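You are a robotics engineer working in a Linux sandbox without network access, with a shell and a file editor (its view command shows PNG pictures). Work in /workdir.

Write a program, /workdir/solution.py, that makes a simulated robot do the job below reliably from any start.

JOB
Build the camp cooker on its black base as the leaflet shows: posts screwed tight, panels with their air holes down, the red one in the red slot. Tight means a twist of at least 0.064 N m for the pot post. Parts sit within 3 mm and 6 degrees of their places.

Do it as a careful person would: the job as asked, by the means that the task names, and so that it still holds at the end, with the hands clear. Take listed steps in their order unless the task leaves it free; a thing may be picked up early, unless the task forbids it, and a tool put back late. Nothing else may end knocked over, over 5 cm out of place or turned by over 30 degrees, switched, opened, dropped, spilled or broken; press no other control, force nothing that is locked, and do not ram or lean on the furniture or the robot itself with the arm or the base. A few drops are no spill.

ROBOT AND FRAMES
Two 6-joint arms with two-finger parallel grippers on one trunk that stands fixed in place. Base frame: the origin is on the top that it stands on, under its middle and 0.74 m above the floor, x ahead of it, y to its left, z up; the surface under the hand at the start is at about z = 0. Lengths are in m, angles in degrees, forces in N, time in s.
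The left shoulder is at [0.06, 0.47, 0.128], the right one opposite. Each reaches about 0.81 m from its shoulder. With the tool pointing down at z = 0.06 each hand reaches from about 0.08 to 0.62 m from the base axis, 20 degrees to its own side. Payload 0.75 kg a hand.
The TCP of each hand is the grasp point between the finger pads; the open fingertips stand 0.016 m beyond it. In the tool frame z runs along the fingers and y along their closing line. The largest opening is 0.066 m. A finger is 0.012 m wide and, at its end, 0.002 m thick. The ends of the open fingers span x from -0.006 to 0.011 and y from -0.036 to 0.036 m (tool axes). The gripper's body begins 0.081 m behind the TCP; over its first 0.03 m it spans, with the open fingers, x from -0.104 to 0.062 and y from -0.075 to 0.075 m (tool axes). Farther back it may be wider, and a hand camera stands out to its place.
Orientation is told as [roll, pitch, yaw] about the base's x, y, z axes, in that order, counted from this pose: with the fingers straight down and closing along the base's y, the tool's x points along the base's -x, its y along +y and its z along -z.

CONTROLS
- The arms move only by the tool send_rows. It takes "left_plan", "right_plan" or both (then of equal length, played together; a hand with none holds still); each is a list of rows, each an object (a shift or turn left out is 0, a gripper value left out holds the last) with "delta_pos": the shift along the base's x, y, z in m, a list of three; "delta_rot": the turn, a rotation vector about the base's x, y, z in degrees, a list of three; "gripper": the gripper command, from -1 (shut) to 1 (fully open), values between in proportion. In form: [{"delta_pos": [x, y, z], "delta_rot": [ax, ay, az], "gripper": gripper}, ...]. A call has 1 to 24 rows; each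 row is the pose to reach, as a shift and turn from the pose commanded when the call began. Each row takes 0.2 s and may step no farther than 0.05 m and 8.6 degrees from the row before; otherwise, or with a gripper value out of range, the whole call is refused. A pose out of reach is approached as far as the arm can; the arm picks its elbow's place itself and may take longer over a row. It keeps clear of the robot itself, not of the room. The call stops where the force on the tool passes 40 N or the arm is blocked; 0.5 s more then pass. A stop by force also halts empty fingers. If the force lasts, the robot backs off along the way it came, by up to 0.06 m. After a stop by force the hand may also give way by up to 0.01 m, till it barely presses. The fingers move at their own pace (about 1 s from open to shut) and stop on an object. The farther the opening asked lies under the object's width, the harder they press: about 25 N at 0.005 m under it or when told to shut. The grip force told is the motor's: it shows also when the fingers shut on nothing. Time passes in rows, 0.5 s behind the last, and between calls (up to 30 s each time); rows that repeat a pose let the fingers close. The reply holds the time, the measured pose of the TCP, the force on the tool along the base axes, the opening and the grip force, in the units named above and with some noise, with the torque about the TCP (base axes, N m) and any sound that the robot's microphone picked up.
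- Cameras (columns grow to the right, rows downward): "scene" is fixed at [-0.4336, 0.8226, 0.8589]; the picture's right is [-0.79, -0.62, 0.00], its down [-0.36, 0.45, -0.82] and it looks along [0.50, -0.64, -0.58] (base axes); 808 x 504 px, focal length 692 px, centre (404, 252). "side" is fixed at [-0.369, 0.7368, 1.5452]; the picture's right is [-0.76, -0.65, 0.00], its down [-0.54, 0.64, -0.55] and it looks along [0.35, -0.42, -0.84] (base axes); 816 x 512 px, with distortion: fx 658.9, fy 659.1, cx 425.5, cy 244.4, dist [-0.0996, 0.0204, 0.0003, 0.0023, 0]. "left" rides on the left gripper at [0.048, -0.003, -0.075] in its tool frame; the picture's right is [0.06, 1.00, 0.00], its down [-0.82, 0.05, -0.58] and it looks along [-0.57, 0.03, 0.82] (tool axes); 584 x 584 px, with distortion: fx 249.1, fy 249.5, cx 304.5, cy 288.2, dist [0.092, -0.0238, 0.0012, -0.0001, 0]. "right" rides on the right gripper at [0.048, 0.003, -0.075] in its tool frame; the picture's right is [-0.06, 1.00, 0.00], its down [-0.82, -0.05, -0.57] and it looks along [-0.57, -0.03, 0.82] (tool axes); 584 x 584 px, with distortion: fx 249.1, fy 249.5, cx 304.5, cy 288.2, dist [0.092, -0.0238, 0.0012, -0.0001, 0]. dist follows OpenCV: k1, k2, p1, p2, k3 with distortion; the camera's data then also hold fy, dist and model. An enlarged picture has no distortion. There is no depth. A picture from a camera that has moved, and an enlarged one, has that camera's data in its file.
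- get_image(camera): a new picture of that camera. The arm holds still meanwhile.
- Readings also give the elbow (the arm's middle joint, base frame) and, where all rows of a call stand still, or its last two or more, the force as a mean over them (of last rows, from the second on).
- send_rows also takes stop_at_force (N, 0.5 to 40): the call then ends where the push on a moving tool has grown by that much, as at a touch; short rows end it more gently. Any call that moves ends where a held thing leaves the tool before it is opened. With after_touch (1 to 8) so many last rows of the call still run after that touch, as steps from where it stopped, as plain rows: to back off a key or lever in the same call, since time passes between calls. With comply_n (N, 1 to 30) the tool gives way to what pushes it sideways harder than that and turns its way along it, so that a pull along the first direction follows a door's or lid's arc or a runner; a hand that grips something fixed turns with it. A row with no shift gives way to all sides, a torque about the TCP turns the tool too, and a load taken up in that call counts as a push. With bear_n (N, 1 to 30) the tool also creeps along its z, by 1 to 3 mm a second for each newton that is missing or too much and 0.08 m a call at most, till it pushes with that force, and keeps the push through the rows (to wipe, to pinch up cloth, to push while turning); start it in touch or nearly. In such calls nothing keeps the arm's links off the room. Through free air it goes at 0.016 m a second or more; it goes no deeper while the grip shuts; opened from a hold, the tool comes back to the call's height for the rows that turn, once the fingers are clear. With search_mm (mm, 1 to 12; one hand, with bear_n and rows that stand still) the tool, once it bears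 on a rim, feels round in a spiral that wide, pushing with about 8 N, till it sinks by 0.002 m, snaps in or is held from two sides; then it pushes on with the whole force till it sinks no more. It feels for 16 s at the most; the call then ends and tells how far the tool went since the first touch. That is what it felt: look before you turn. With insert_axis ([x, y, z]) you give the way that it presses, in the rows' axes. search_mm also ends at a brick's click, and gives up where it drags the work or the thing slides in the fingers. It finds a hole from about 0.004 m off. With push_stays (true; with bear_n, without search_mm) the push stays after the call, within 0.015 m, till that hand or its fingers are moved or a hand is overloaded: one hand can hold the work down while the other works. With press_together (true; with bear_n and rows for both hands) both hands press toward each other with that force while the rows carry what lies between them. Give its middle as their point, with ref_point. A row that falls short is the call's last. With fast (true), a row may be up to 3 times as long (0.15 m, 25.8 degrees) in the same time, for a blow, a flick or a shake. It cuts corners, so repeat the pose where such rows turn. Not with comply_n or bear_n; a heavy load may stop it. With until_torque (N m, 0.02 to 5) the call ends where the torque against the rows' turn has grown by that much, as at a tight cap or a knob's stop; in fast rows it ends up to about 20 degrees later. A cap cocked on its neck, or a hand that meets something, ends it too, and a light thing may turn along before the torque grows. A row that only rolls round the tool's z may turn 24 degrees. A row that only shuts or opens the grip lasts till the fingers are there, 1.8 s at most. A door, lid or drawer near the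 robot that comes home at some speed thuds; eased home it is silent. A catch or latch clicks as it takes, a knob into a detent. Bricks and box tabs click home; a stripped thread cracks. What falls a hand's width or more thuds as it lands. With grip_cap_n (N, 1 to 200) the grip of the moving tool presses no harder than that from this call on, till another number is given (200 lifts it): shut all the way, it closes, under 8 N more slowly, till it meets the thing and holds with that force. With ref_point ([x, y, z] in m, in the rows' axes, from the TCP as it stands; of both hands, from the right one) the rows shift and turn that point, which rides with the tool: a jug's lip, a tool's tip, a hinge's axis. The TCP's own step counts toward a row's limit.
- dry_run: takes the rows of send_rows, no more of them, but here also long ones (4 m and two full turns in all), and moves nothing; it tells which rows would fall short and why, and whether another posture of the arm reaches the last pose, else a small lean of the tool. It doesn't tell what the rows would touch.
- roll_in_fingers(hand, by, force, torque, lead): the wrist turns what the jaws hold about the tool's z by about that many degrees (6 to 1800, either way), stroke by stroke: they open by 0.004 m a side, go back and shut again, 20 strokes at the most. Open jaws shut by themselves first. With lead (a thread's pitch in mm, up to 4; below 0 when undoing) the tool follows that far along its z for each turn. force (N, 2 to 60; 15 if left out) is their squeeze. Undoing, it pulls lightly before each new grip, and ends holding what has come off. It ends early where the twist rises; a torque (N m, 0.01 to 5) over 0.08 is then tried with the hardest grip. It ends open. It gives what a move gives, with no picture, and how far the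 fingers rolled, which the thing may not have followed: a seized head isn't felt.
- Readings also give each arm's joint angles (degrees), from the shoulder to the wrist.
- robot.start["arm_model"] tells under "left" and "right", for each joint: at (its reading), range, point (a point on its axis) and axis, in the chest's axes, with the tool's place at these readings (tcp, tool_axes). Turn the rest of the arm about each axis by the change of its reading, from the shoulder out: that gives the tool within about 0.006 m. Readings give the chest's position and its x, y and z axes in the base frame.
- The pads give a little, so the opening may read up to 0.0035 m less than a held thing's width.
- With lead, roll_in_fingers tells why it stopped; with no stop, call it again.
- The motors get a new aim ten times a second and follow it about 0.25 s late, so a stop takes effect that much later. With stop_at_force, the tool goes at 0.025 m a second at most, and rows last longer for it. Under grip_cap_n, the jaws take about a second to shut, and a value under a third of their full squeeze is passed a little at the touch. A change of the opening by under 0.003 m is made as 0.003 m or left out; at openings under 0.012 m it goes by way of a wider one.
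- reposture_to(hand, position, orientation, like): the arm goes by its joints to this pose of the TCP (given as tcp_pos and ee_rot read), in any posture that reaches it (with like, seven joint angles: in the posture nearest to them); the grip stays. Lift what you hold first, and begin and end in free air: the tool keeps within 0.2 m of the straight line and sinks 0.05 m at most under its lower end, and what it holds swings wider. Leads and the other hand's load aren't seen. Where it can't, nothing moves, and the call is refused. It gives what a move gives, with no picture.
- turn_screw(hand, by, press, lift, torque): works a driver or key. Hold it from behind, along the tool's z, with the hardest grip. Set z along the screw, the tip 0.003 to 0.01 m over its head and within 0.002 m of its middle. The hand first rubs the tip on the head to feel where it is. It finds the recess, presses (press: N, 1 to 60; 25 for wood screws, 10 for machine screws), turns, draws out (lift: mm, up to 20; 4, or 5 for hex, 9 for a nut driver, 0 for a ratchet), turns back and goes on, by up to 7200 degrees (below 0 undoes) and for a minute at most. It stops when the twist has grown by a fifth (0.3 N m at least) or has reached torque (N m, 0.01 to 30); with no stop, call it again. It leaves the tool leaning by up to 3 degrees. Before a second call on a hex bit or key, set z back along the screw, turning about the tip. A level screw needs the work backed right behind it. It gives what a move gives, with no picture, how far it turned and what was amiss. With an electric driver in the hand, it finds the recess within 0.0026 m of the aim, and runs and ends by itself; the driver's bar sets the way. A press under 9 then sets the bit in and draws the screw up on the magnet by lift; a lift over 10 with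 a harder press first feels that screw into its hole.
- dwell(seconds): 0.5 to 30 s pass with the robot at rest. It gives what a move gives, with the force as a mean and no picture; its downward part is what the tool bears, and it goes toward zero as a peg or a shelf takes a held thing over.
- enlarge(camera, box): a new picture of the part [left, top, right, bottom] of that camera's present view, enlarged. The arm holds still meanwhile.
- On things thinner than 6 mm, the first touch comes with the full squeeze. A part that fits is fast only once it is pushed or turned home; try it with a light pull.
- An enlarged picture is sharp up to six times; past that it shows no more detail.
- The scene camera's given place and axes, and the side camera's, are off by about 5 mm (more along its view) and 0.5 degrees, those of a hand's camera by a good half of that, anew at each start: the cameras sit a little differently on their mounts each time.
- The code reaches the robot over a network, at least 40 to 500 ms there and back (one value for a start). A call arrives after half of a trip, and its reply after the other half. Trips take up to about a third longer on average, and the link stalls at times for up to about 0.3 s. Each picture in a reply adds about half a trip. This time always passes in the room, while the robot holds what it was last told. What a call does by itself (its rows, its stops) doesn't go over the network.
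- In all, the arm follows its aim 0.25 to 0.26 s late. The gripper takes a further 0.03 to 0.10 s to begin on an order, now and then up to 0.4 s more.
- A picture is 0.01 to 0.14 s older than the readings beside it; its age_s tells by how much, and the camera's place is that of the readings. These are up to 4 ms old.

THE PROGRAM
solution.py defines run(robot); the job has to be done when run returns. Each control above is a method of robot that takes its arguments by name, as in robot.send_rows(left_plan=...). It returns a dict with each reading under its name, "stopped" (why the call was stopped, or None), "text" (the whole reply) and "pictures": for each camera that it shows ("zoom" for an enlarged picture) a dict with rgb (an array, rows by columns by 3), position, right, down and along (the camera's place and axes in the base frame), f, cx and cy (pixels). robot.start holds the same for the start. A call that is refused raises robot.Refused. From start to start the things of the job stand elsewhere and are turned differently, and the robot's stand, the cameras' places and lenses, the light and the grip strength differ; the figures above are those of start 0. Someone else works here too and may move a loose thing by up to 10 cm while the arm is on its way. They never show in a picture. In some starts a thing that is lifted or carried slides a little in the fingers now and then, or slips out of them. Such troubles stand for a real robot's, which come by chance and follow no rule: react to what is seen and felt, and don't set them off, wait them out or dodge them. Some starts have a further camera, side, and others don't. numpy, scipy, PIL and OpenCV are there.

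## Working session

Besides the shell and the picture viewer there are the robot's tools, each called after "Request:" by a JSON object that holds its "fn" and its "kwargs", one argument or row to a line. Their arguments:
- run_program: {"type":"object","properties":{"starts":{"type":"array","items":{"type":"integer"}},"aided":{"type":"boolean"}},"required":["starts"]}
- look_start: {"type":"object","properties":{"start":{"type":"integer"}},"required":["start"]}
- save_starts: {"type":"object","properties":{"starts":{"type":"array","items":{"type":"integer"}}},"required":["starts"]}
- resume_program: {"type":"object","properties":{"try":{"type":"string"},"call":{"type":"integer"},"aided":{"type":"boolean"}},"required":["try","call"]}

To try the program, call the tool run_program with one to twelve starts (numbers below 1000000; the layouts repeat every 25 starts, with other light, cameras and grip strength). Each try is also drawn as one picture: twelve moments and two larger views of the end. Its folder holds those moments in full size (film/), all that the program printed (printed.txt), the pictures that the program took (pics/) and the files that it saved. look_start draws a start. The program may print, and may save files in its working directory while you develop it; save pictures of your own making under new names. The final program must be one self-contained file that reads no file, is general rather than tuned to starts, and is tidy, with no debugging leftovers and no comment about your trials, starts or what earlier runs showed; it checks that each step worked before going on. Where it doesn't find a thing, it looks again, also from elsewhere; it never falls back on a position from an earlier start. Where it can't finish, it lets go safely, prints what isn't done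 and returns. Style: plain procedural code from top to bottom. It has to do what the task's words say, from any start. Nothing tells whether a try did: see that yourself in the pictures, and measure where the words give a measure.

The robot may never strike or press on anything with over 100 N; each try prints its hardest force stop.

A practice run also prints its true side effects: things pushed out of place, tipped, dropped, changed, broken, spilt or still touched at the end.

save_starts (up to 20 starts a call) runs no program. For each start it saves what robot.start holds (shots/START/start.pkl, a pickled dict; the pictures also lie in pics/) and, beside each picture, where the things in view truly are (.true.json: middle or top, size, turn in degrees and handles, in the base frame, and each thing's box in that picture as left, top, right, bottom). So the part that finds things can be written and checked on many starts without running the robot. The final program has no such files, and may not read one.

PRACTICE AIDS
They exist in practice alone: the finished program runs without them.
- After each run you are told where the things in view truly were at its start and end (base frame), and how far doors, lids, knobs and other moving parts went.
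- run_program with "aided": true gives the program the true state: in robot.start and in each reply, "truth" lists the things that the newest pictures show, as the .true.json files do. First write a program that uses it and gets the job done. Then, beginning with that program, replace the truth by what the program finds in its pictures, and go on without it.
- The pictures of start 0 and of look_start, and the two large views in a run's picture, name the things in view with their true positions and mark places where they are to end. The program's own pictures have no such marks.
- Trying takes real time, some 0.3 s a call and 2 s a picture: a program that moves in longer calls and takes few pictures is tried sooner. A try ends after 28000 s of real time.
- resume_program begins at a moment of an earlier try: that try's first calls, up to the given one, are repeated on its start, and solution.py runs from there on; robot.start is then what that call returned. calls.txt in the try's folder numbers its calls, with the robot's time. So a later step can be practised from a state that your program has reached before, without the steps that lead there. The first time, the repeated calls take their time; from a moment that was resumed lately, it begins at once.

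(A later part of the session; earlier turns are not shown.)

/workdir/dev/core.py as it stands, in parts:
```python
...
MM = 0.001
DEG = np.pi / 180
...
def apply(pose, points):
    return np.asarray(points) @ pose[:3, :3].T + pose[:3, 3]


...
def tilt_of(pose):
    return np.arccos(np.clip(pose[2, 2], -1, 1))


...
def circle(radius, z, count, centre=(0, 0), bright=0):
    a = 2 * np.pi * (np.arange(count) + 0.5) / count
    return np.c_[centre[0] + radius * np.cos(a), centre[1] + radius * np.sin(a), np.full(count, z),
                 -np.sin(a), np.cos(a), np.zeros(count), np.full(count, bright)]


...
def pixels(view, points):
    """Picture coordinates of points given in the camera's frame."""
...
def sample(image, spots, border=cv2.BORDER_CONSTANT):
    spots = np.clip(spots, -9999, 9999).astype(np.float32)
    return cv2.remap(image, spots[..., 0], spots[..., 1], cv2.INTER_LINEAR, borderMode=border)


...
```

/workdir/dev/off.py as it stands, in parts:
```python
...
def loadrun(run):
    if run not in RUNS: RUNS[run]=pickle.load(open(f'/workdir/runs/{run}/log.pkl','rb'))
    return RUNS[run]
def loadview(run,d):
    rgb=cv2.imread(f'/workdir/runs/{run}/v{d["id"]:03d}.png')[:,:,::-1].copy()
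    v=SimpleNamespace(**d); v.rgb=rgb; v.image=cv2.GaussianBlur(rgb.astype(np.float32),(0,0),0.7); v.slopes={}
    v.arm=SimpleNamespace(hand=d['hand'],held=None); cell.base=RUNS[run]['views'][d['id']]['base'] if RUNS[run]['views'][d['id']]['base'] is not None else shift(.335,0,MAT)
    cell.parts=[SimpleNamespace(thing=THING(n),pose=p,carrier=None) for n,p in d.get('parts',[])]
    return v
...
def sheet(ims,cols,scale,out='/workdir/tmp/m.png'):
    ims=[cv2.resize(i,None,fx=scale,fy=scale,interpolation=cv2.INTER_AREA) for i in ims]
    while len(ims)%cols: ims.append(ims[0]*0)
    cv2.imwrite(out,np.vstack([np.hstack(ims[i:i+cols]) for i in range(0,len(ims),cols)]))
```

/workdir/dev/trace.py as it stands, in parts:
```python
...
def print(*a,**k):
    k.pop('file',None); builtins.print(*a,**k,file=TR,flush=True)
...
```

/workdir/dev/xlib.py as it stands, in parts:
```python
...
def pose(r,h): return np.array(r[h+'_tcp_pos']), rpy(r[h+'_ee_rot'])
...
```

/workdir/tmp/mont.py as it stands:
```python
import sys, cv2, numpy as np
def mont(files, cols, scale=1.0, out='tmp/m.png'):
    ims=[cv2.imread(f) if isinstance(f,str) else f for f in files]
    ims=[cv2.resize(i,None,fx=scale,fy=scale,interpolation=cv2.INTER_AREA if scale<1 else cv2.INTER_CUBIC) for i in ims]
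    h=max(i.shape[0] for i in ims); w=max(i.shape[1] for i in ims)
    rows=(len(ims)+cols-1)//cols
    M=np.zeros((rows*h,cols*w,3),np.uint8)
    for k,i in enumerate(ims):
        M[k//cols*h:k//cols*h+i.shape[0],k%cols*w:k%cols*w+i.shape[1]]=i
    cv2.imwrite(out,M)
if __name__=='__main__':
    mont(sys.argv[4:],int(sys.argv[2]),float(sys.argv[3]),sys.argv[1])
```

```bash
cd /workdir; cat src/60_move.py
```

```text
# ---------------------------------------------------------------- taking and putting


def sight_base(arm):
    """Notes where the base is now; it slides a little when it is worked on."""
    view, doubt = look(arm, base_outline(), margin=4), spread(2, 2, 1, 0.3, 0.3, 1)
    near = fit_pose([view], BASE, cell.base, doubt, reaches=(5, 3, 2, 2))
    for span, tries, share, count in ((spread(4, 4, 0.5, 0, 0, 3), 800, 0.55, 25),
                                      (spread(40, 40, 0.5, 0, 0, 15), 15000, 0.75, 60)):
        guess = search_pose([view], BASE, cell.base, span, 2, tries)
        fit = fit_pose([view], BASE, guess, doubt, reaches=(5, 3, 2, 2))
        fit = fit if fit.share > near.share + 0.1 else near
        if fit.share > share and fit.count > count:
            cell.base = shift(*fit.pose[:3, 3]) @ spin(bearing(fit.pose[:3, 0]))
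            return


def sight_standing(arm, thing, pose, off, views, least=0.55):
    """Adds a close view of a part that should stand within so many millimetres of the pose. Gives its pose, or None."""
    views.append(look(arm, apply(pose, thing.points), margin=25))
    pivot, doubt, prior = shift(z=thing.top), loose_doubt(thing), None
    if thing.turns != 2:
        yaw = {1: 18 + off, 3: 4 + 2 * off}.get(thing.turns, 0)
        span = spread(off + 4, off + 4, 3 * len(views), 2 + off / 2, 2 + off / 2, yaw)
    elif is_toppled(thing, pose):
        pivot, span = HOLE_ROW, spread(off + 2, 1.5 * off)
    elif len(views) > 1:
        span = spread(off + 3, off + 8, 7, 8, 10, 2 + off)
    else:
        pivot, span = shift(z=0.005), spread(3 + 1.5 * off, 1.5 * off, 0, 8, 0, 1 + off)
        doubt, prior = span + spread(0.3, 0.15), pose
    best = SimpleNamespace(pose=pose, share=0.0)

    def search(middle, scope, blur, tries):
        if best.share >= 0.8:
            return best
        guess = search_pose(views, thing, middle, scope, blur, tries, pivot)
        return max(best, fit_pose(views, thing, guess, doubt, (6, 4, 3, 2), prior, pivot), key=lambda fit: fit.share)
    for blur in (2, 3, 1.5):
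        best = search(pose, span, blur, 6000)
    for blur in (3, 2) if thing.turns != 2 else ():
        best = search(pose, span * [1, 1, 3, 3, 3, 1], blur, 18000)
        best = search(best.pose, spread(2, 2, 4, 5, 5, 0) + span * [0, 0, 0, 0, 0, 0.25], blur / 2, 6000)
    if thing is POT and (handle_blues(views, best.pose) - 0.05).clip(-0.05, 0.05).sum() < 0:
        return None
    return best.pose if best.share > (least if prior is None else max(least, 0.66)) else None


def step_aside(arm, target):
    """Moves the camera to see the target from another side."""
    ahead, now = bearing(target - arm.shoulder), bearing(-true_tool(arm)[:3, 0])
    heading = ahead - np.copysign(60 * DEG, wrap(now - ahead))
    carry(arm, aloft(arm, within_reach(arm, viewpoint(target, heading, 0.16, 10 * DEG), target)))


def check_grip(arm, thing):
    if cell.reading[arm.hand + "_finger_force"] < 3:
        take_reading(cell.robot.dwell(seconds=1.5))
    if not max(EMPTY, thing.width - 0.005) < arm.opening < thing.width + 0.003:
        raise Lost("the %s is not in the fingers" % thing.name)


def sight_held(arm, part):
    """Notes how the part sits in the fingers, where it may slide (a panel in its plane). Tells whether it showed."""
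    thing = part.thing
    check_grip(arm, thing)
    view = look(arm, apply(pose_of(part), thing.points))
    pose, pivot = view.tool @ part.pose, inv(part.pose) @ shift(*PAD)
    play = spread(1, 0.4, 1, 0.3, 2, 0.5) if thing.turns == 2 else spread(1.5, 1, 1.5, 3, 3, 2)
    best = fit_pose([view], thing, pose, play, (5, 4, 3, 2), pivot=pivot)
    margin, good = (0.025, 0.96) if thing.turns == 2 else (0.08, 0.85)
    for k, scales in enumerate(([3, 2, 3, 1, 2, 1], [5, 2, 9, 2, 8, 2], [9, 2, 16, 4, 10, 2])):
        if best.share < good - 0.05 * k:
            guess = search_pose([view], thing, pose, play * scales, 1.5, 5000 * 2 ** k, pivot)
            fit = fit_pose([view], thing, guess, play * scales, (4, 3, 2), pose, pivot)
            best = fit if fit.share > max(0.65 + 0.05 * k, best.share + margin) else best
    if best.share > 0.5:
        slip = untwist(inv(pose @ pivot) @ best.pose @ pivot) * ([1, 0, 1, 0, 1, 0] if thing.turns == 2 else 1)
        part.pose = shift(*PAD) @ twist(slip) @ inv(pivot)
    return best.share > 0.5


def hover(plan, part, pose):
    """Brings the open hand over the part at this pose."""
    take_turn(plan.arm)
    set_opening(plan.arm, opening_for(part))
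    carry(plan.arm, way_out(part.thing, pose, plan.grip) @ pose @ plan.grip)


def half_way(pose, panel):
    """Where the fingers meet a leaning panel: stood up about its middle, but left as it is within its own plane."""
    middle = shift(z=0.55 * panel.top)
    return righted(pose @ middle, unit([0, 0, 1] - pose[2, 0] * pose[:3, 0])) @ inv(middle)


def shut_on(plan, part, goal):
    """Shuts the fingers on the part that they are round; the goal is where they ought to be."""
    set_opening(plan.arm, 0, grip_cap_n=part.thing.squeeze)
    part.plan, plan.start, plan.gripped = plan, part.pose, true_tool(plan.arm)
    x, _, z = apply(inv(plan.gripped) @ goal, PAD) - PAD
    part.pose, part.carrier = shift(x, 0, z) @ inv(plan.grip), plan.arm.hand
    if not is_toppled(part.thing, plan.start):
        check_grip(plan.arm, part.thing)


def grasp(plan, part):
    """Sights the part from close by, gets the fingers round it and shuts them."""
    arm, thing, pose = plan.arm, part.thing, plan.start
    lift = way_out(thing, pose, plan.grip)
    hover(plan, part, pose)
    for _ in range(3):
        pose = sight_standing(arm, thing, pose, 4, [])
        if pose is None:
            raise Lost("the %s is not where it was" % thing.name)
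        part.pose, part.carrier = pose, None
        goal = (half_way(pose, thing) if thing.turns == 2 and not is_toppled(thing, plan.start) else pose) @ plan.grip
        if norm(gap(true_tool(arm), lift @ goal)[:2]) < 0.005:
            break
        carry(arm, lift @ goal)
    blocked = not creep(arm, goal, learn=0.5) or (gap(goal, true_tool(arm))[2] > 0.0035 and arm.force[2] > 10)
    if not blocked:
        settle(arm, goal)
    if blocked or norm(apply(inv(true_tool(arm)) @ goal, PAD) - PAD) > 0.005:
        creep(arm, lift @ goal)
        raise Trouble("the fingers did not get round the %s" % thing.name)
    shut_on(plan, part, goal)


def stand_up(plan, part):
    """Scoops a toppled panel up, stands it on the mat and moves the open fingers along it to take it by its top."""
    arm, thing, scoop = plan.arm, part.thing, plan.scoop
    cell.snags.append(scoop.start @ scoop.grip)
    grasp(scoop, part)
    creep(arm, shift(z=0.07) @ scoop.gripped, pace=0.008)
    part.pose = inv(scoop.hold)
    check_grip(arm, thing)
    carry(arm, shift(z=0.025) @ plan.start @ scoop.hold)
    check_grip(arm, thing)
    creep(arm, shift(z=-0.002) @ plan.start @ scoop.hold, learn=0)
    set_opening(arm, 0.014)
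    part.pose, part.carrier = plan.start, None
    edge, top = scoop.hold @ shift(*PAD), plan.grip @ shift(*PAD)
    for move, swing in np.linspace(0, gap(edge, top), 5)[1:].reshape(-1, 2, 3):
        creep(arm, plan.start @ frame(turn(swing) @ edge[:3, :3], edge[:3, 3] + move) @ shift(*-PAD), learn=0.5)
    pose = sight_standing(arm, thing, plan.start, 4, [])
    goal = half_way(plan.start if pose is None else pose, thing) @ plan.grip
    settle(arm, goal)
    shut_on(plan, part, goal)


def take(plan, part):
    """Grips the part and lifts it clear; a panel leaves its rack behind."""
    racked = part.thing.turns == 2 and part.plan is None
    if is_toppled(part.thing, pose_of(part)):
        stand_up(plan, part)
    else:
        grasp(plan, part)
        cell.pegs += [(*apply(plan.start, [(-0.037, 0, 0.012), (0.037, 0, 0.012)]), 0.0055)] * racked
    creep(plan.arm, shift(z=0.03) @ plan.gripped, pace=0.008)
    sight_held(plan.arm, part)


def off_seat(thing, pose, seat):
    """How far beside and above its seat a part is: a panel by its foot, a round part by its rim."""
    mark = [0, 0, 0.005 if thing.turns == 2 else thing.top]
    offset = apply(pose, mark) - apply(seat, mark)
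    return norm(offset[:2]), offset[2]


def put(plan, part):
    """Sets the held part into its seat. Where it lands on a rim it is lifted and tried again, a little to one side."""
    arm, thing = plan.arm, part.thing

    def goal(z, aside=(0, 0)):
        return shift(*aside, z) @ cell.base @ plan.seat @ inv(part.pose)
    height, blocked = thing.entry + 0.005, 0
    carry(arm, goal(thing.entry + 0.016))
    for attempt in range(10):
        sight_base(arm)
        if not (sight_held(arm, part) or sight_held(arm, part)):
            raise Trouble("the %s does not show in the fingers" % thing.name)
        aside = 0.0007 * max(0, blocked - 1) ** 0.5 * spin(2.4 * blocked)[:2, 0]
        creep(arm, goal(height, aside), learn=0.6)
        settle(arm, goal(height, aside), part.pose[:3, 3], 1.3 * MM, 2)
        if thing.entry > 0.01 and height > thing.entry:
            creep(arm, goal(thing.entry - 0.007, aside), learn=0)
        if off_seat(thing, pose_of(part), cell.base @ plan.seat)[1] < thing.entry - 0.002 or thing.entry < 0.01:
            creep(arm, goal(-0.002, aside), learn=0)
            short = off_seat(thing, pose_of(part), cell.base @ plan.seat)[1]
            if 1.2 * MM < short < max(0.0034, 0.5 * thing.entry):
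                creep(arm, goal(-0.002 - short, aside), learn=0)
        sight_held(arm, part)
        beside, above = off_seat(thing, pose_of(part), cell.base @ plan.seat)
        if above > max(0.0034, 0.3 * thing.entry) or beside > thing.slack + 0.002:
            blocked, height = blocked + 1, thing.entry + 0.005
        elif beside > thing.slack + 0.1 * MM * attempt:
            height = 0.005
        else:
            return
        creep(arm, goal(height + 0.003, aside), learn=0.6)
    raise Trouble("the %s did not go into its seat" % thing.name)


def release(plan, part):
    """Takes the push off, opens the fingers and draws them away."""
    arm, thing = plan.arm, part.thing
    seated = true_tool(arm)
    creep(arm, shift(z=0.001) @ seated, learn=0)
    risen = gap(seated, true_tool(arm))[2]
    if risen > 2.5 * MM:
        creep(arm, shift(z=0.001 - risen) @ seated, learn=0)
    here = true_tool(arm)
    part.pose, part.carrier = inv(cell.base) @ pose_of(part), "base"
    set_opening(arm, min(WIDEST, thing.width + 0.012))
    creep(arm, shift(z=clear_of(thing, plan.grip)) @ here, pace=0.008)


def slide(plan, part):
    """Slides a part back into its seat without lifting it; one that rides on something is drawn off it by its foot."""
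    grasp(plan, part)
    beyond = plan.start[:2, 2] * part.thing.top * (tilt_of(plan.start) > 4 * DEG)
    goal = shift(*beyond) @ cell.base @ plan.seat @ inv(part.pose)
    creep(plan.arm, goal, learn=0.5)
    settle(plan.arm, goal, part.pose[:3, 3], 0.8 * MM)
    release(plan, part)


def sits_well(part, seat):
    """Whether the part is in its seat; a panel may still lean there."""
    thing = part.thing
    beside, above = off_seat(thing, part.pose, seat)
    turned = abs(wrap(bearing(part.pose[:3, 0]) - bearing(seat[:3, 0]), 2 * np.pi / thing.turns)) * (thing.turns < 6)
    upright = tilt_of(part.pose) < (8 if thing.turns == 2 else 5) * DEG
    return beside < min(part.leeway, 2.7 * MM) and abs(above) < 2.3 * MM and turned < 3.5 * DEG and upright


def is_seated(arm, part, seat):
    """Sights the part on the base and tells whether it sits as it should; in doubt it looks from a second side too."""
    thing, views, top = part.thing, [], shift(z=part.thing.top)
    upright = righted(inv(cell.base) @ pose_of(part) @ top) @ inv(top)
    expected = seat if thing.turns == 2 or has_fallen(part) else upright
    for off in (0, 6):
        if views:
            step_aside(arm, apply(cell.base @ expected, [0, 0, thing.top]))
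        sight_base(arm)
        pose = sight_standing(arm, thing, cell.base @ expected, off, views)
        if pose is not None:
            part.pose, part.carrier = inv(cell.base) @ pose, "base"
            if sits_well(part, seat):
                return True
    if pose is None:
        raise Lost("the %s does not show in its seat" % thing.name)
    return False


def stands_firm(part, seat, within):
    """Whether a panel is upright in its slot; a tall one only stays so if it also sits there corner to corner."""
    lean = apply(inv(seat) @ part.pose, [0, 0, part.thing.top])[1]
    askew = abs(wrap(bearing(part.pose[:3, 0]) - bearing(seat[:3, 0]), np.pi))
    return abs(lean) < min(within, 0.05 * part.thing.top) and (askew > 0.3 * DEG or part.thing is RED_PANEL)


def wedge(part, seat):
    """Stands a panel upright: it is loose in its slot, so its top is pinched askew and let go till it stays."""
    thing = part.thing
    plan = plan_wedge(part, seat)
    arm, top = plan.arm, [0, 0, thing.top]
    take_turn(arm)
    set_opening(arm, thing.clear)
    astride = shift(*(apply(part.pose, top) - apply(seat, top)) / 2) @ plan.seat @ plan.grip
    carry(arm, shift(z=0.025) @ cell.base @ astride)
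    sight_base(arm)
    creep(arm, cell.base @ astride, learn=0.5)
    against = np.zeros(3)
    for attempt in range(14):
        settle(arm, cell.base @ shift(*against) @ plan.seat @ plan.grip, PAD, 0.9 * MM, 4)
        set_opening(arm, 0, grip_cap_n=thing.squeeze)
        set_opening(arm, thing.clear)
        sight_base(arm)
        pose = sight_standing(arm, thing, cell.base @ seat, 0, [])
        if pose is None:
            break
        part.pose = inv(cell.base) @ pose
        if stands_firm(part, seat, min(1.4 + 0.2 * attempt, 2.8) * MM):
            break
        upward = unit(apply(seat, top) - apply(part.pose, top)) * [1, 1, 0]
        against = np.clip(against + 0.5 * MM * upward, -3 * MM, 3 * MM)
    creep(arm, shift(z=0.03) @ true_tool(arm), pace=0.008)
    return arm


def stand_panel(part, seat):
    """Sees to it that a panel in its slot stands upright. Tells whether it does."""
    for _ in range(3):
        if not stands_firm(part, seat, 2.8 * MM) and not is_seated(wedge(part, seat), part, seat):
            return False
    return stands_firm(part, seat, 2.8 * MM)


# ---------------------------------------------------------------- screwing

STROKE = 310 * DEG


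def screwing_grip(arm, part, roll):
    """The hand upright on the post, its wrist rolled so far clockwise from the middle."""
    spot = np.r_[apply(cell.base, part.seat[:3, 3])[:2], cell.base[2, 3] + PLATE + 0.058]
    joints = posture(arm, hand_pose(spot, bearing(spot - arm.shoulder)) @ shift(*-PAD), elbow=16)
    if joints is None:
        raise Trouble("the %s hand cannot reach the post" % arm.hand)
    return hand_pose(spot, bearing(spot - arm.shoulder)) @ spin(roll - joints[5] * arm.clockwise) @ shift(*-PAD)


def roll_to(arm, part, roll, step=22 * DEG, **options):
    """Rolls the hand round the post. Tells whether it got there."""
    first, path = arm.joints[5] * arm.clockwise, [arm.joints]
    for angle in np.linspace(first, roll, int(abs(roll - first) / step) + 2)[1:]:
        path.append(solve_joints(arm, screwing_grip(arm, part, angle), path[-1]))
    return send_path(arm, path[1:], 0.5 * ("until_torque" not in options), fast=step > 8 * DEG, **options)


def grip_post(arm, part, roll):
    """Opens, rolls back and takes the post anew in the middle of the pads."""
    set_opening(arm, 0.03)
    roll_to(arm, part, roll)
    sight_base(arm)
    settle(arm, screwing_grip(arm, part, roll), PAD, 1.5 * MM, 2)
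    set_opening(arm, 0, grip_cap_n=POST.squeeze)
    check_grip(arm, POST)


def over_post(arm, part, roll):
    grip = screwing_grip(arm, part, roll)
    return within_reach(arm, shift(z=0.048) @ grip, apply(shift(z=0.048) @ grip, PAD), elbow=24)


def screw(part):
    """Screws a post that stands on its stud down, stroke by stroke, till the fingers slip on it."""
    spot = pose_of(part)[:3, 3]
    arm = min(cell.arms, key=lambda arm: norm(arm.shoulder + arm.unknowns[:3] - spot))
    take_turn(arm)
    set_opening(arm, 0.03)
    carry(arm, over_post(arm, part, 0))
    if not (is_seated(arm, part, part.seat) or sits_well(part, shift(z=-THREAD) @ part.seat)):
        raise Trouble("the post does not stand on its stud")
    carry(arm, over_post(arm, part, 0))
    creep(arm, screwing_grip(arm, part, 0))
    tight = False
    for _ in range(12):
        grip_post(arm, part, -STROKE / 2)
        if roll_to(arm, part, STROKE / 2, until_torque=0.08):
            continue
        grip_post(arm, part, -25 * DEG)
        roll_to(arm, part, 25 * DEG, 5 * DEG, until_torque=0.25)
        tight = cell.reading[arm.hand + "_moment"][2] > 0.09 and arm.opening > POST.width - 0.0015
        if tight:
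            break
    set_opening(arm, 0.03)
    creep(arm, over_post(arm, part, arm.joints[5] * arm.clockwise), pace=0.008)
    part.pose = shift(z=-THREAD) @ part.seat
    if not (tight and is_seated(arm, part, shift(z=-THREAD) @ part.seat)):
        raise Trouble("the post did not get tight")
```

```bash
cd /workdir; cat src/70_job.py dev/x9.py; cat tmp/tp4.py; cat dev/off.py
```

```text
# ---------------------------------------------------------------- the job

THREAD = 0.004
KIT = [RING, POT, LID, STOVE, PAN, COVER] + [POST] * 3 + [TALL_PANEL] * 5 + [RED_PANEL]
HOSTS = {"stove": "pan", "cover": "stove", "lid": "pot"}


def stud(angle):
    return spin(angle * DEG) @ shift(STUD_RADIUS, 0, PLATE + THREAD)


def slot(angle):
    return spin(angle * DEG) @ shift(SLOT_RADIUS, 0, PLATE) @ spin(90 * DEG)


def start_up(robot):
    cell.robot, cell.base, cell.anchored, cell.views, cell.snags = robot, None, False, [], []
    cell.parts = [SimpleNamespace(thing=thing, pose=None, carrier=None, seat=None, plan=None, leeway=0)
                  for thing in KIT]
    cell.left, cell.right = cell.arms = [new_arm(robot.start, hand) for hand in ("left", "right")]
    take_reading(robot.start)
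    for arm in cell.arms:
        arm.lens = make_view(arm, robot.start["pictures"][arm.hand])


def prepare(hand):
    """Calibrates an arm on the base and has it look its half of the mat over."""
    arm = getattr(cell, hand)
    take_turn(arm)
    calibrate_arm(arm)
    cell.views += survey(arm)


def find_parts():
    """Finds the loose parts; each post stands on a short peg, which stays behind in the mat."""
    for thing in {thing.name: thing for thing in KIT}.values():
        find(cell.views, thing)
    tips = [apply(part.pose, [0, 0, 0.01]) for part in cell.parts if part.thing is POST and part.pose is not None]
    cell.pegs = [(tip, tip, 0.003) for tip in tips]


def stopovers(part):
    """Where a part may rest on its way (base frame): a panel in an empty slot, a fallen post clear of all else."""
    if has_fallen(part):
        axis, bars = np.linspace([0, 0, 0], [0, 0, POST.height], 15), obstacles(but=part) + cell.pegs
        spots = [shift(-0.1, y) @ spin(np.pi) @ LYING for y in np.arange(-0.28, 0.33, 0.02)]
        return [spot for spot in spots if clearances(apply(cell.base @ spot, axis) * [1, 1, 0], bars).min() > 0.016]
    taken = [other.seat for other in cell.parts if other.seat is not None]
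    slots = [slot(angle) for angle in range(0, 360, 60) if part.thing.turns == 2]
    return [spot for spot in slots if all(norm((seat - spot)[:3, 3]) > 0.01 for seat in taken)]


def next_leg(part, seat, direct):
    """The direct plan; where there is none, or a cramped one for a fallen post, the best first leg to a stopover."""
    before, options = (part.pose, part.carrier), [(direct.cost, direct)] if direct else []
    for stopover in stopovers(part) if not direct or (has_fallen(part) and direct.cost > 6) else []:
        first = plan_move(part, stopover)
        part.pose, part.carrier = stopover, "base"
        second = first and plan_move(part, seat)
        part.pose, part.carrier = before
        options += [(first.cost + second.cost, first)] if second else []
    if not options:
        raise Trouble("no hand can bring the %s to its seat" % part.thing.name)
    return min(options, key=lambda option: option[0])[1]


def let_go(arm):
    """Frees a hand after a mishap; what is still in its fingers is first stood back where it was taken."""
    for part in cell.parts:
        if part.carrier == arm.hand and arm.opening > EMPTY:
            if norm(gap(true_tool(arm), part.plan.gripped)[:3]) > 0.01:
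                carry(arm, shift(z=0.03) @ part.plan.gripped)
                settle(arm, shift(z=0.03) @ part.plan.gripped)
            creep(arm, part.plan.gripped, learn=0)
            part.pose, part.carrier = part.plan.start, None
        elif part.carrier == arm.hand:
            part.pose, part.carrier = pose_of(part), None
    set_opening(arm, min(WIDEST, arm.opening + 0.016))
    carry(arm, aloft(arm, true_tool(arm)))


def recover(plan, part):
    """Lets go and finds the part again: at its seat, where it was taken, or wherever else it has got to."""
    arm, thing = plan.arm, part.thing
    let_go(arm)
    last = pose_of(part)
    place = min(cell.base @ plan.seat, plan.start, key=lambda place: norm((last - place)[:2, 3]))
    part.pose, part.carrier, views, pose = place, None, [], None
    for _ in range(2 if norm((last - place)[:2, 3]) < 0.025 else 0):
        step_aside(arm, apply(place, [0, 0, thing.top]))
        pose = sight_standing(arm, thing, place, 8, views, 0.7)
    if pose is None:
        return look_for(part, last)
    part.pose = pose
    if floor_under(pose[:3, 3]) > MAT:
        sight_base(arm)
        part.pose, part.carrier = inv(cell.base) @ pose, "base"


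def aim_at(part, seat, host):
    """Where a part is let go: it follows its host's real place most of the way; the red panel starts aslant."""
    if host is not None:
        return shift(*0.7 * apply(inv(cell.base) @ pose_of(host), [0, 0, host.thing.top])[:2]) @ seat
    if part.thing is RED_PANEL:
        return seat @ shift(z=0.008) @ frame(turn([6 * DEG, 0, 0])) @ shift(z=-0.004)
    return seat


def next_part(thing):
    """The loose part of this kind to seat next: one gripped before, or else the nearest; one that has fallen last."""
    loose = [part for part in cell.parts if part.thing is thing and part.seat is None]
    return min(loose, key=lambda part: (has_fallen(part), part.plan is None, np.inf if part.pose is None
                                        else norm(gap(pose_of(part), cell.base)[:2])))


def seat_part(part, seat):
    """Brings a part to its seat (base frame). Where it does not go in, the part that is to take it is looked at too."""
    thing = part.thing
    host = next((other for other in cell.parts if other.thing.name == HOSTS.get(thing.name)), None)
    if part.pose is None:
        look_for(part)
    for part.leeway in thing.leeway + 0.2 * MM * np.arange(7):
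        if has_fallen(part) and not has_fallen(next_part(thing)):
            return fit_part(thing, seat)
        direct = plan_move(part, aim_at(part, seat, host))
        plan = next_leg(part, aim_at(part, seat, host), direct)
        try:
            take(plan, part)
            put(plan, part)
            release(plan, part)
            is_seated(plan.arm, part, seat if plan is direct else plan.seat)
        except Trouble as trouble:
            print(trouble)
            cell.snags.append(plan.start @ plan.grip)
            recover(plan, part)
            if host is not None and part.carrier is None and not isinstance(trouble, Lost):
                inspect(host)
        if part.carrier == "base" and sits_well(part, seat) and (thing.turns != 2 or stand_panel(part, seat)):
            part.seat, cell.snags = seat, []
            return
    raise Trouble("the %s would not stay in its seat" % thing.name)


def fit_part(thing, seat):
    seat_part(next_part(thing), seat)


def follow_guest(arm, part, guest):
    """Places a part by the one that sits on it and hides it from above. Tells whether that one showed."""
    pose = sight_standing(arm, guest.thing, pose_of(guest), 8, [], 0.7)
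    if pose is not None:
        guest.pose = inv(cell.base) @ pose
        top = righted(frame(part.pose[:3, :3], guest.pose[:3, 3]), guest.pose[:3, 2])
        part.pose = top @ shift(z=part.seat[2, 3] - guest.seat[2, 3])
    return pose is not None


def inspect(part):
    """Looks at a fitted part again and puts it right if it has shifted. Tells whether it needed no touch."""
    part.thing = POT_BY_HANDLE if part.thing is POT else part.thing
    part.leeway = max(part.leeway + 0.2 * MM, 2.3 * MM)
    thing, seat, seated = part.thing, part.seat, False
    guests = [other for other in cell.parts
              if HOSTS.get(other.thing.name) == thing.name and other.seat is not None and other.carrier == "base"]
    if part.pose is None:
        part.pose, part.carrier = seat, "base"
    plan = plan_wedge(part, seat) if thing.turns == 2 else plan_move(part, seat)
    if plan is None:
        raise Trouble("no hand can reach the %s" % thing.name)
    hover(plan, part, cell.base @ plan.seat)
    try:
        seated = is_seated(plan.arm, part, seat)
    except Lost:
        if not any(follow_guest(plan.arm, part, guest) for guest in guests):
            recover(plan, part)
    if seated and (thing.turns != 2 or stands_firm(part, seat, 2.8 * MM)):
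        return True
    if thing.name in ("stove", "pot") and part.carrier == "base":
        plan.start = pose_of(part) if thing.turns == 1 else cell.base @ plan.seat
        slide(plan, part)
        for guest in guests:
            guest.pose = guest.seat
    elif not (seated and stand_panel(part, seat)):
        seat_part(part, seat)
    return False


def check_work(*names):
    """Inspects the parts of these kinds in turn, each till it is right, till a whole round needs no touch."""
    parts, untouched = [part for name in names for part in cell.parts if part.thing.name == name], 0
    for _ in range(8 * len(parts)):
        untouched, parts = (untouched + 1, parts[1:] + parts[:1]) if inspect(parts[0]) else (0, parts)
        if untouched == len(parts):
            return
    raise Trouble("the parts do not stay in their seats")


def screw_post(angle):
    screw(next(part for part in cell.parts if part.seat is not None and np.allclose(part.seat, stud(angle))))


STEPS = [("calibrating the %s arm" % hand, prepare, hand) for hand in ("right", "left")]
STEPS += [("finding the parts", find_parts)]
STEPS += [("post at %d degrees" % angle, fit_part, POST, stud(angle)) for angle in (-120, 0, 120)]
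STEPS += [("tightening the post at %d degrees" % angle, screw_post, angle) for angle in (-120, 0, 120)]
STEPS += [("pan", fit_part, PAN, shift(z=PLATE)),
          ("stove", fit_part, STOVE, shift(z=PLATE + 0.0024)),
          ("cover", fit_part, COVER, shift(z=PLATE + 0.0424)),
          ("checking the stove", check_work, "stove", "cover"),
          ("ring", fit_part, RING, shift(z=PLATE + 0.07))]
STEPS += [("tall panel at %d degrees" % angle, fit_part, TALL_PANEL, slot(angle)) for angle in (-60, -120, 0, 60, 120)]
STEPS += [("red panel", fit_part, RED_PANEL, slot(180)),
          ("standing the panels upright", check_work, "tall panel", "red panel"),
          ("pot", fit_part, POT, shift(z=PLATE + 0.074) @ spin(90 * DEG)),
          ("lid", fit_part, LID, shift(z=PLATE + 0.1368)),
          ("the last check", check_work, "pot", "lid", "tall panel", "red panel")]


def attempt(name, action, *arguments):
    """Runs one step and tells whether it worked."""
    try:
        action(*arguments)
    except (Trouble, cell.robot.Refused) as trouble:
        print("%s: %s" % (name, trouble))
        return False
    return True


def run(robot):
    start_up(robot)
    steps, failures = list(STEPS), 0
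    while steps and failures < 4:
        if attempt(*steps[0]):
            steps.pop(0)
            continue
        failures += 1
        for arm in cell.arms:
            attempt("letting go", let_go, arm)
    for arm in cell.arms:
        attempt("drawing the hand back", park, arm)
    print("Not done: %s." % ", ".join(step[0] for step in steps) if steps else "The cooker is built.")
ALL=list(STEPS); _attempt=attempt; _run=run
def attempt(name,action,*a):
    print('==',name,now())
    def act(*a):
        try: action(*a)
        except Exception as e: say('FAILED',name,now(),repr(e)); traceback.print_exc(file=TR); raise
    ok=_attempt(name,act,*a); k=[s[0] for s in ALL].index(name)+1 if name in [s[0] for s in ALL] else 0
    if ok and k==3 and any(p.pose is None for p in cell.parts): say('missing',[p.thing.name for p in cell.parts if p.pose is None])
    if ok and k>=3: checkpoint('%02d'%k,step=k)
    if ok and k==len(ALL): say('finished',now())
    return ok
def body(robot):
    if CK:
        m=restore(robot); k=m['step'] if 'step' in m else min(m['k']+3,len(ALL)-1); STEPS[:]=ALL[k:]; globals()['start_up']=lambda robot: None
    _run(robot)
def run(robot): dev_run(robot,body)
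_take=take; DROPPED=[]
def desc(g): return '(%.0f %.0f lean %.0f)'%(*apply(g,PAD)[[0,2]]*1e3,np.degrees(np.arctan2(g[0,2],-g[2,2])))
def loose(): return [(t['centre'],t['yaw'],t['tilt']) for t in cell.robot.truth or [] if 'panel' in t['name'] and t['tilt']>9]
def take(plan,part):
    if hasattr(plan,'scoop'):
        s=plan.scoop; say('   scoop',plan.arm.hand,'%.0f'%s.cost,desc(s.hold),'bank %.0f'%np.degrees(np.arcsin(s.grip[1,2])),'spot',F(plan.start[:2,3]*1e3),round(bearing(plan.start[:3,0])/DEG),now())
    _take(plan,part)
    if hasattr(plan,'scoop'): say('   RESCUED',now())
    if part.thing.turns==2 and not any(p is part for p in DROPPED):
        DROPPED.append(part); arm=plan.arm
        rng=np.random.default_rng(int(abs(cell.base[0,3])*1e7)+len(DROPPED))
        for _ in range(50):
            y=rng.uniform(2,9)*rng.choice([-1,1]); a=rng.uniform(1,6)*rng.choice([-1,1]); T=true_tool(arm); c=apply(pose_of(part),[0,0,0])
            goal=shift(rng.uniform(-4,4)*MM,y*MM)@shift(*c)@frame(turn([a*DEG,0,0]))@shift(*-c)@T
            if has_room(arm,solve_joints(arm,goal,arm.joints),16): break
        creep(arm,goal); set_opening(arm,0.04); take_reading(cell.robot.dwell(seconds=2)); set_opening(arm,0)
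        say('DROP',len(DROPPED),now(),'y %.0f a %.0f'%(y,a),'open',arm.opening)
        raise Lost('dropped')
_lf=look_for
def look_for(part,last=None):
    try: _lf(part,last)
    finally:
        say('   truth',loose(),'v',DEV.nview)
        if part.pose is not None and loose():
            c=apply(part.pose,[0,0,part.thing.top/2]); say('   error',F(min((c-to_world(t[0]) for t in loose()),key=norm)*1e3))
def body(robot):
    STEPS[:]=ALL[:6]+ALL[14:20]
    _run(robot)
_att=attempt; FAILS=[]
def attempt(name,action,*a):
    ok=_att(name,action,*a)
    if not ok and 'panel' in name:
        FAILS.append(name)
        if FAILS.count(name)>1: raise RuntimeError('given up')
    return ok
import sys; sys.path.insert(0,'/workdir/dev')
from off import *
def flat(c,yaw,tilt): return shift(*c)@spin(yaw*DEG)@frame(turn([tilt*DEG,0,0]))@shift(z=-0.0425)
ims=[]
for run,ids,pose in (('041_start319',[189],flat([0.406,0.227,0.022],9,90)),('034_start140',[140],flat([0.278,0.043,0.023],-154,107))):
    d=loadrun(run); V=[loadview(run,d['views'][i]) for i in ids]; cell.parts=[]
    b=[t for t in d['start']['truth'] if t['name']=='cooker base'][0]
    pose=cell.base@inv(shift(b['centre'][0],b['centre'][1],MAT)@spin((b['yaw']+90)*DEG))@pose
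    g=search_pose(V,TALL_PANEL,pose,spread(6,3),2,6000); f=fit_pose(V,TALL_PANEL,g,spread(5,4)); print(f.share,gap(pose,f.pose)*S6)
    v=V[0]; s=np.sign(apply(inv(f.pose),v.camera[:3,3])[1])
    x,z=np.meshgrid(np.arange(-45,45,0.1),np.arange(-5,90,0.1)); P=np.stack([x,np.full_like(x,s),z],-1)*MM
    im=sample(v.rgb.astype(np.float32),pixels(v,apply(inv(v.camera)@f.pose,P))).astype(np.uint8); ims.append(im[:,:,::-1])
    n,l,st,c=cv2.connectedComponentsWithStats((im.mean(2)<130).astype(np.uint8))
    for k in range(1,n):
        if 500<st[k,4]<9000: print(c[k]*0.1-[45,5],st[k,2:4]*0.1)
sheet(ims,2,0.5)
import pickle,sys,numpy as np,cv2
sys.path.insert(0,'/workdir/dev'); sys.path.insert(0,'/workdir/tmp')
import core
from core import *
from mont import mont
np.set_printoptions(precision=2,suppress=True,linewidth=220)
S6=np.array([1e3,1e3,1e3,57.296,57.296,57.296])
cell.parts=[]
RUNS={}
def loadrun(run):
    if run not in RUNS: RUNS[run]=pickle.load(open(f'/workdir/runs/{run}/log.pkl','rb'))
    return RUNS[run]
def loadview(run,d):
    rgb=cv2.imread(f'/workdir/runs/{run}/v{d["id"]:03d}.png')[:,:,::-1].copy()
    v=SimpleNamespace(**d); v.rgb=rgb; v.image=cv2.GaussianBlur(rgb.astype(np.float32),(0,0),0.7); v.slopes={}
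    v.arm=SimpleNamespace(hand=d['hand'],held=None); cell.base=RUNS[run]['views'][d['id']]['base'] if RUNS[run]['views'][d['id']]['base'] is not None else shift(.335,0,MAT)
    cell.parts=[SimpleNamespace(thing=THING(n),pose=p,carrier=None) for n,p in d.get('parts',[])]
    return v
def THING(n): return [t for t in vars(core).values() if isinstance(t,SimpleNamespace) and getattr(t,'name',0)==n][0]
def dots(img,uv,col=(0,255,0),r=20):
    for u in uv:
        if np.all(np.abs(u)<3000): cv2.circle(img,(int(u[0]*16),int(u[1]*16)),r,col,-1,cv2.LINE_AA,4)
    return img
def overlay(v,thing,pose,img=None,col=(0,255,0)):
    img=v.rgb[:,:,::-1].copy() if img is None else img; E=showing(v,thing,pose)
    return dots(img,edge_spots(v,pose,E)[0],col) if len(E) else img
def sheet(ims,cols,scale,out='/workdir/tmp/m.png'):
    ims=[cv2.resize(i,None,fx=scale,fy=scale,interpolation=cv2.INTER_AREA) for i in ims]
    while len(ims)%cols: ims.append(ims[0]*0)
    cv2.imwrite(out,np.vstack([np.hstack(ims[i:i+cols]) for i in range(0,len(ims),cols)]))
```

```bash
cd /workdir; ls runs | tail -20; cat dev/fits.py; cat dev/trace.py; grep -n -E "DROP|scoop|RESCUED|truth|error|FAILED" runs/060_start100/trace.txt runs/060_start104/trace.txt | cut -c1-220
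```

```text
052_start341
053_start341
054_start341
056_start341
057_start341
058_start341
059_start349
059_start350
059_start351
059_start352
059_start353
059_start354
059_start355
059_start356
059_start357
059_start358
059_start359
059_start360
060_start100
060_start104
from off import *
# usage: fits.py run cols scale fitnumbers...
run=sys.argv[1]; d=loadrun(run); ims=[]
for n in sys.argv[4:]:
    if n[0]=='v': ims.append(cv2.imread(f'/workdir/runs/{run}/v{int(n[1:]):03d}.png')); continue
    f=[f for f in d['fits'] if f['n']==int(n)][0]; v=loadview(run,f['views'][0]); img=overlay(v,THING(f['thing']),f['pose'])
    cv2.putText(img,f"{n} {f['thing']} {f['share']:.2f}",(5,20),0,0.7,(255,255,0),2); ims.append(img)
sheet([cv2.resize(i,(584,584)) for i in ims],int(sys.argv[2]),float(sys.argv[3]))
# ---- whole-job tracing
import builtins
TR=open('trace.txt','w')
def print(*a,**k):
    k.pop('file',None); builtins.print(*a,**k,file=TR,flush=True)
def say(*a): print(*a); builtins.print(*a)
def now(): return f'c{cell.robot.n} t{cell.reading["clock"]:.0f}'
def F(x): return '['+' '.join(f'{v:.1f}' for v in x)+']'
def err(arm,goal,p): return (gap(true_tool(arm)@shift(*p),goal@shift(*p))*S6)
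def _wrap(name,after=None,before=None):
    f=globals()[name]
    def g(*a,**k):
        if before: before(*a,**k)
        r=f(*a,**k)
        if after: after(r,*a,**k)
        return r
    globals()[name]=g
def _moved(tag):
    def h(r,arm,goal,*a,**k):
        p=a[0] if tag=='settle' and a else PAD
        print(f'   {tag:6s} {now()} off',F(-err(arm,goal,p)),'z %.1f'%(true_tool(arm)[2,3]*1e3),'F',F(arm.force))
    return h
_wrap('creep',_moved('creep')); _wrap('settle',_moved('settle'))
_wrap('set_opening',lambda r,arm,w,**k: print(f'   grip   {now()} {w*1e3:.0f} -> {arm.opening*1e3:.1f} {cell.reading[arm.hand+"_finger_force"]}N'))
_wrap('roll_to',lambda r,arm,part,roll,*a,**k: print(f'   roll   {now()} to {roll/DEG:.0f} at {arm.joints[5]*arm.clockwise/DEG:.0f} off',F(-err(arm,screwing_grip(arm,part,arm.joints[5]*arm.clockwise),PAD)),f'open {arm.opening*1e3:.1f} F',F(arm.force),'Mz',cell.reading[arm.hand+'_moment'][2]))
_wrap('take',before=lambda plan,part: print(f' take {part.thing.name} {now()} {plan.arm.hand} cost {plan.cost:.1f} at',F(plan.start[:3,3]*1e3),'grip',F(apply(plan.grip,PAD)*1e3),f'lean {180-tilt_of(plan.grip)/DEG:.0f}'))
_wrap('slide',before=lambda plan,part: say(f' slide {part.thing.name} {now()} {plan.arm.hand} cost {plan.cost:.1f} lean {180-tilt_of(plan.grip)/DEG:.0f}'))
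_wrap('put',before=lambda plan,part: print(f' put {now()}',F(plan.seat[:3,3]*1e3)))
_wrap('release',before=lambda plan,part: print(f' release {now()}'))
_wrap('look_for',before=lambda part,last=None: say(f' look_for {part.thing.name} {now()}',None if last is None else F(last[:3,3]*1e3)),after=lambda r,part,last=None: say('   found',F(part.pose[:3,3]*1e3),f'tilt {tilt_of(part.pose)/DEG:.0f}'))
_wrap('off_seat',lambda r,thing,pose,seat: print(f'   off_seat beside {r[0]*1e3:.1f} above {r[1]*1e3:.1f} tilt {tilt_of(pose)/DEG:.1f}'))
_wrap('is_seated',lambda r,arm,part,seat: (print(f' seated {r} {now()}'),rel(part.thing,seat)))
_wrap('examine',lambda r,views,thing,pose,racked=False: print(f'   examine {thing.name} {racked} {r[0]:.2f}',F(r[1][:3,3]*1e3)))
NAMES={'pot post':POST,'priming pan':PAN,'red can stove':STOVE,'copper filler cover':COVER,'pot ring':RING,'tall windscreen panel':TALL_PANEL,'low windscreen panel':RED_PANEL,'blue brew pot':POT,'blue brew lid':LID}
def rel(name,seat):
    b=[t for t in cell.robot.truth or [] if t['name']=='cooker base']
    if not b: return
    B=shift(*b[0]['centre'][:2],MAT)@spin((b[0]['yaw']+90)*DEG); T=[t for t in cell.robot.truth if getattr(NAMES.get(t['name']),'name',0)==name.name]
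    if T:
        t=min(T,key=lambda t:norm(apply(inv(B),t['centre'])[:2]-seat[:2,3])); print('   TRUTH',name.name,F((apply(inv(B),t['centre'])-seat[:3,3]-[0,0,t['size'][2]/2])*1e3),'yaw',t['yaw'],'tilt',t['tilt'],'base',b[0]['centre'],b[0]['yaw'],'panels',[x['tilt'] for x in cell.robot.truth if 'panel' in x['name'] and x['foot_top_z'][0]>0.015])

_wrap('plan_wedge',lambda r,part,seat: print(f' plan_wedge {now()} {r.arm.hand} cost {r.cost:.1f} pad',F(apply(r.grip,PAD)*1e3),'axis',F(np.degrees(np.arcsin(r.grip[:2,2]))),'room',F(np.sort(clearances(apply(cell.base@r.seat@r.grip,hand_points(part.thing.clear)),obstacles(part)))[:2]*1e3)))
_wrap('stands_firm',lambda r,part,seat,w: print(f'   firm {r} {now()} lean %.1f yaw %.2f'%(apply(inv(seat)@part.pose,[0,0,part.thing.top])[1]*1e3,wrap(bearing(part.pose[:3,0])-bearing(seat[:3,0]),np.pi)/DEG)))
_wrap('recover',before=lambda plan,part: say(f' RECOVER {part.thing.name} {now()} {__import__("sys").exc_info()[1]!r} open {plan.arm.opening*1e3:.1f}'))
runs/060_start100/trace.txt:295:DROP 1 c142 t274 y -5 a -2 open 0.0
runs/060_start100/trace.txt:412:DROP 2 c229 t414 y 6 a -1 open 0.0
runs/060_start100/trace.txt:426:   truth [([0.403, 0.219, 0.046], 0.0, 31)] v 84
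runs/060_start100/trace.txt:427:   error [-0.2 0.8 2.1]
runs/060_start100/trace.txt:428:   scoop left 21 (-32 28 lean 60) bank 15 spot [310.3 116.7] -40 c245 t463
runs/060_start100/trace.txt:452:   RESCUED c264 t507
runs/060_start100/trace.txt:518:DROP 3 c309 t579 y 7 a 6 open 0.0
runs/060_start100/trace.txt:534:   truth [([0.394, 0.219, 0.022], 3.0, 90)] v 105
runs/060_start100/trace.txt:535:   error [1.5 1.3 -3.7]
runs/060_start100/trace.txt:536:   scoop left 96 (-32 46 lean 70) bank -54 spot [310.6 156.5] -20 c326 t627
runs/060_start100/trace.txt:560:   RESCUED c346 t679
runs/060_start100/trace.txt:634:DROP 4 c396 t755 y -4 a 1 open 0.0
runs/060_start100/trace.txt:711:DROP 5 c456 t854 y -2 a -3 open 0.0
runs/060_start100/trace.txt:748:   truth [] v 149
runs/060_start100/trace.txt:822:DROP 6 c535 t1004 y 3 a -4 open 0.0
runs/060_start100/trace.txt:844:   truth [([0.401, 0.122, 0.022], 1.0, 90)] v 172
runs/060_start100/trace.txt:845:   error [-1.0 2.1 1.2]
runs/060_start100/trace.txt:846:FAILED red panel c556 t1054 Trouble('no hand can bring the red panel to its seat')
runs/060_start100/trace.txt:865:FAILED red panel c560 t1065 Trouble('no hand can bring the red panel to its seat')
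runs/060_start104/trace.txt:310:DROP 1 c144 t282 y -6 a 5 open 0.0
runs/060_start104/trace.txt:343:   truth [([0.323, 0.147, 0.016], -11.0, 90)] v 66
runs/060_start104/trace.txt:344:   error [1.3 -0.5 -3.3]
runs/060_start104/trace.txt:345:   scoop left 61 (-32 52 lean 70) bank 45 spot [304.4 129.3] -20 c180 t373
runs/060_start104/trace.txt:362:   truth [([0.31, 0.153, 0.01], -17.0, 90)] v 71
runs/060_start104/trace.txt:363:   error [1.3 -0.6 -2.7]
runs/060_start104/trace.txt:364:FAILED tall panel at -60 degrees c201 t449 Trouble('no hand can bring the tall panel to its seat')
runs/060_start104/trace.txt:383:FAILED tall panel at -60 degrees c205 t472 Trouble('no hand can bring the tall panel to its seat')
```

```bash
cd /workdir/tmp; cat > tp7.py <<'E'
import sys; sys.path.insert(0,'/workdir/dev')
from off import *
ims=[]
for run,vid in (('060_start100',105),('060_start100',172),('060_start104',66),('060_start104',71)):
    d=loadrun(run)
    fs=[f for f in d['fits'] if 'panel' in f['thing'] and f['views'][0]['id'] in (vid-1,vid)]
    f=max([f for f in fs if f['views'][0]['id']==vid-1] or fs,key=lambda f:f['share'])
    v=loadview(run,f['views'][0]); pose=f['pose']; print(run,f['views'][0]['id'],f['thing'],f['share'],pose[:3,3]*1e3,tilt_of(pose)/DEG)
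    s=np.sign(apply(inv(pose),v.camera[:3,3])[1])
    x,z=np.meshgrid(np.arange(-48,48,0.1),np.arange(-12,95,0.1)); P=np.stack([x,np.full_like(x,s),z],-1)*MM
    im=sample(v.rgb.astype(np.float32),pixels(v,apply(inv(v.camera)@pose,P))).astype(np.uint8)[:,:,::-1].copy()
    H=85 if 'tall' in f['thing'] else 45
    cv2.rectangle(im,(100,120),(860,120+H*10),(0,255,0),1)
    for hx in (-24,-8,8,24): cv2.circle(im,(480+hx*10,120+198),40,(0,255,0),1)
    ims.append(im[::-1])
sheet(ims,2,0.6)
E
python3 tp7.py
```

```text
060_start100 105 tall panel 0.6632653061224489 [394.43 264.03  17.55] 89.33341817554003
060_start100 171 red panel 0.5238095238095238 [394.44 102.36  34.04] 93.70803295231082
060_start104 66 tall panel 0.6836734693877551 [327.29 192.39  11.5 ] 88.12054660568364
060_start104 71 tall panel 0.6632653061224489 [318.66 197.11   6.23] 88.28994019529588
```

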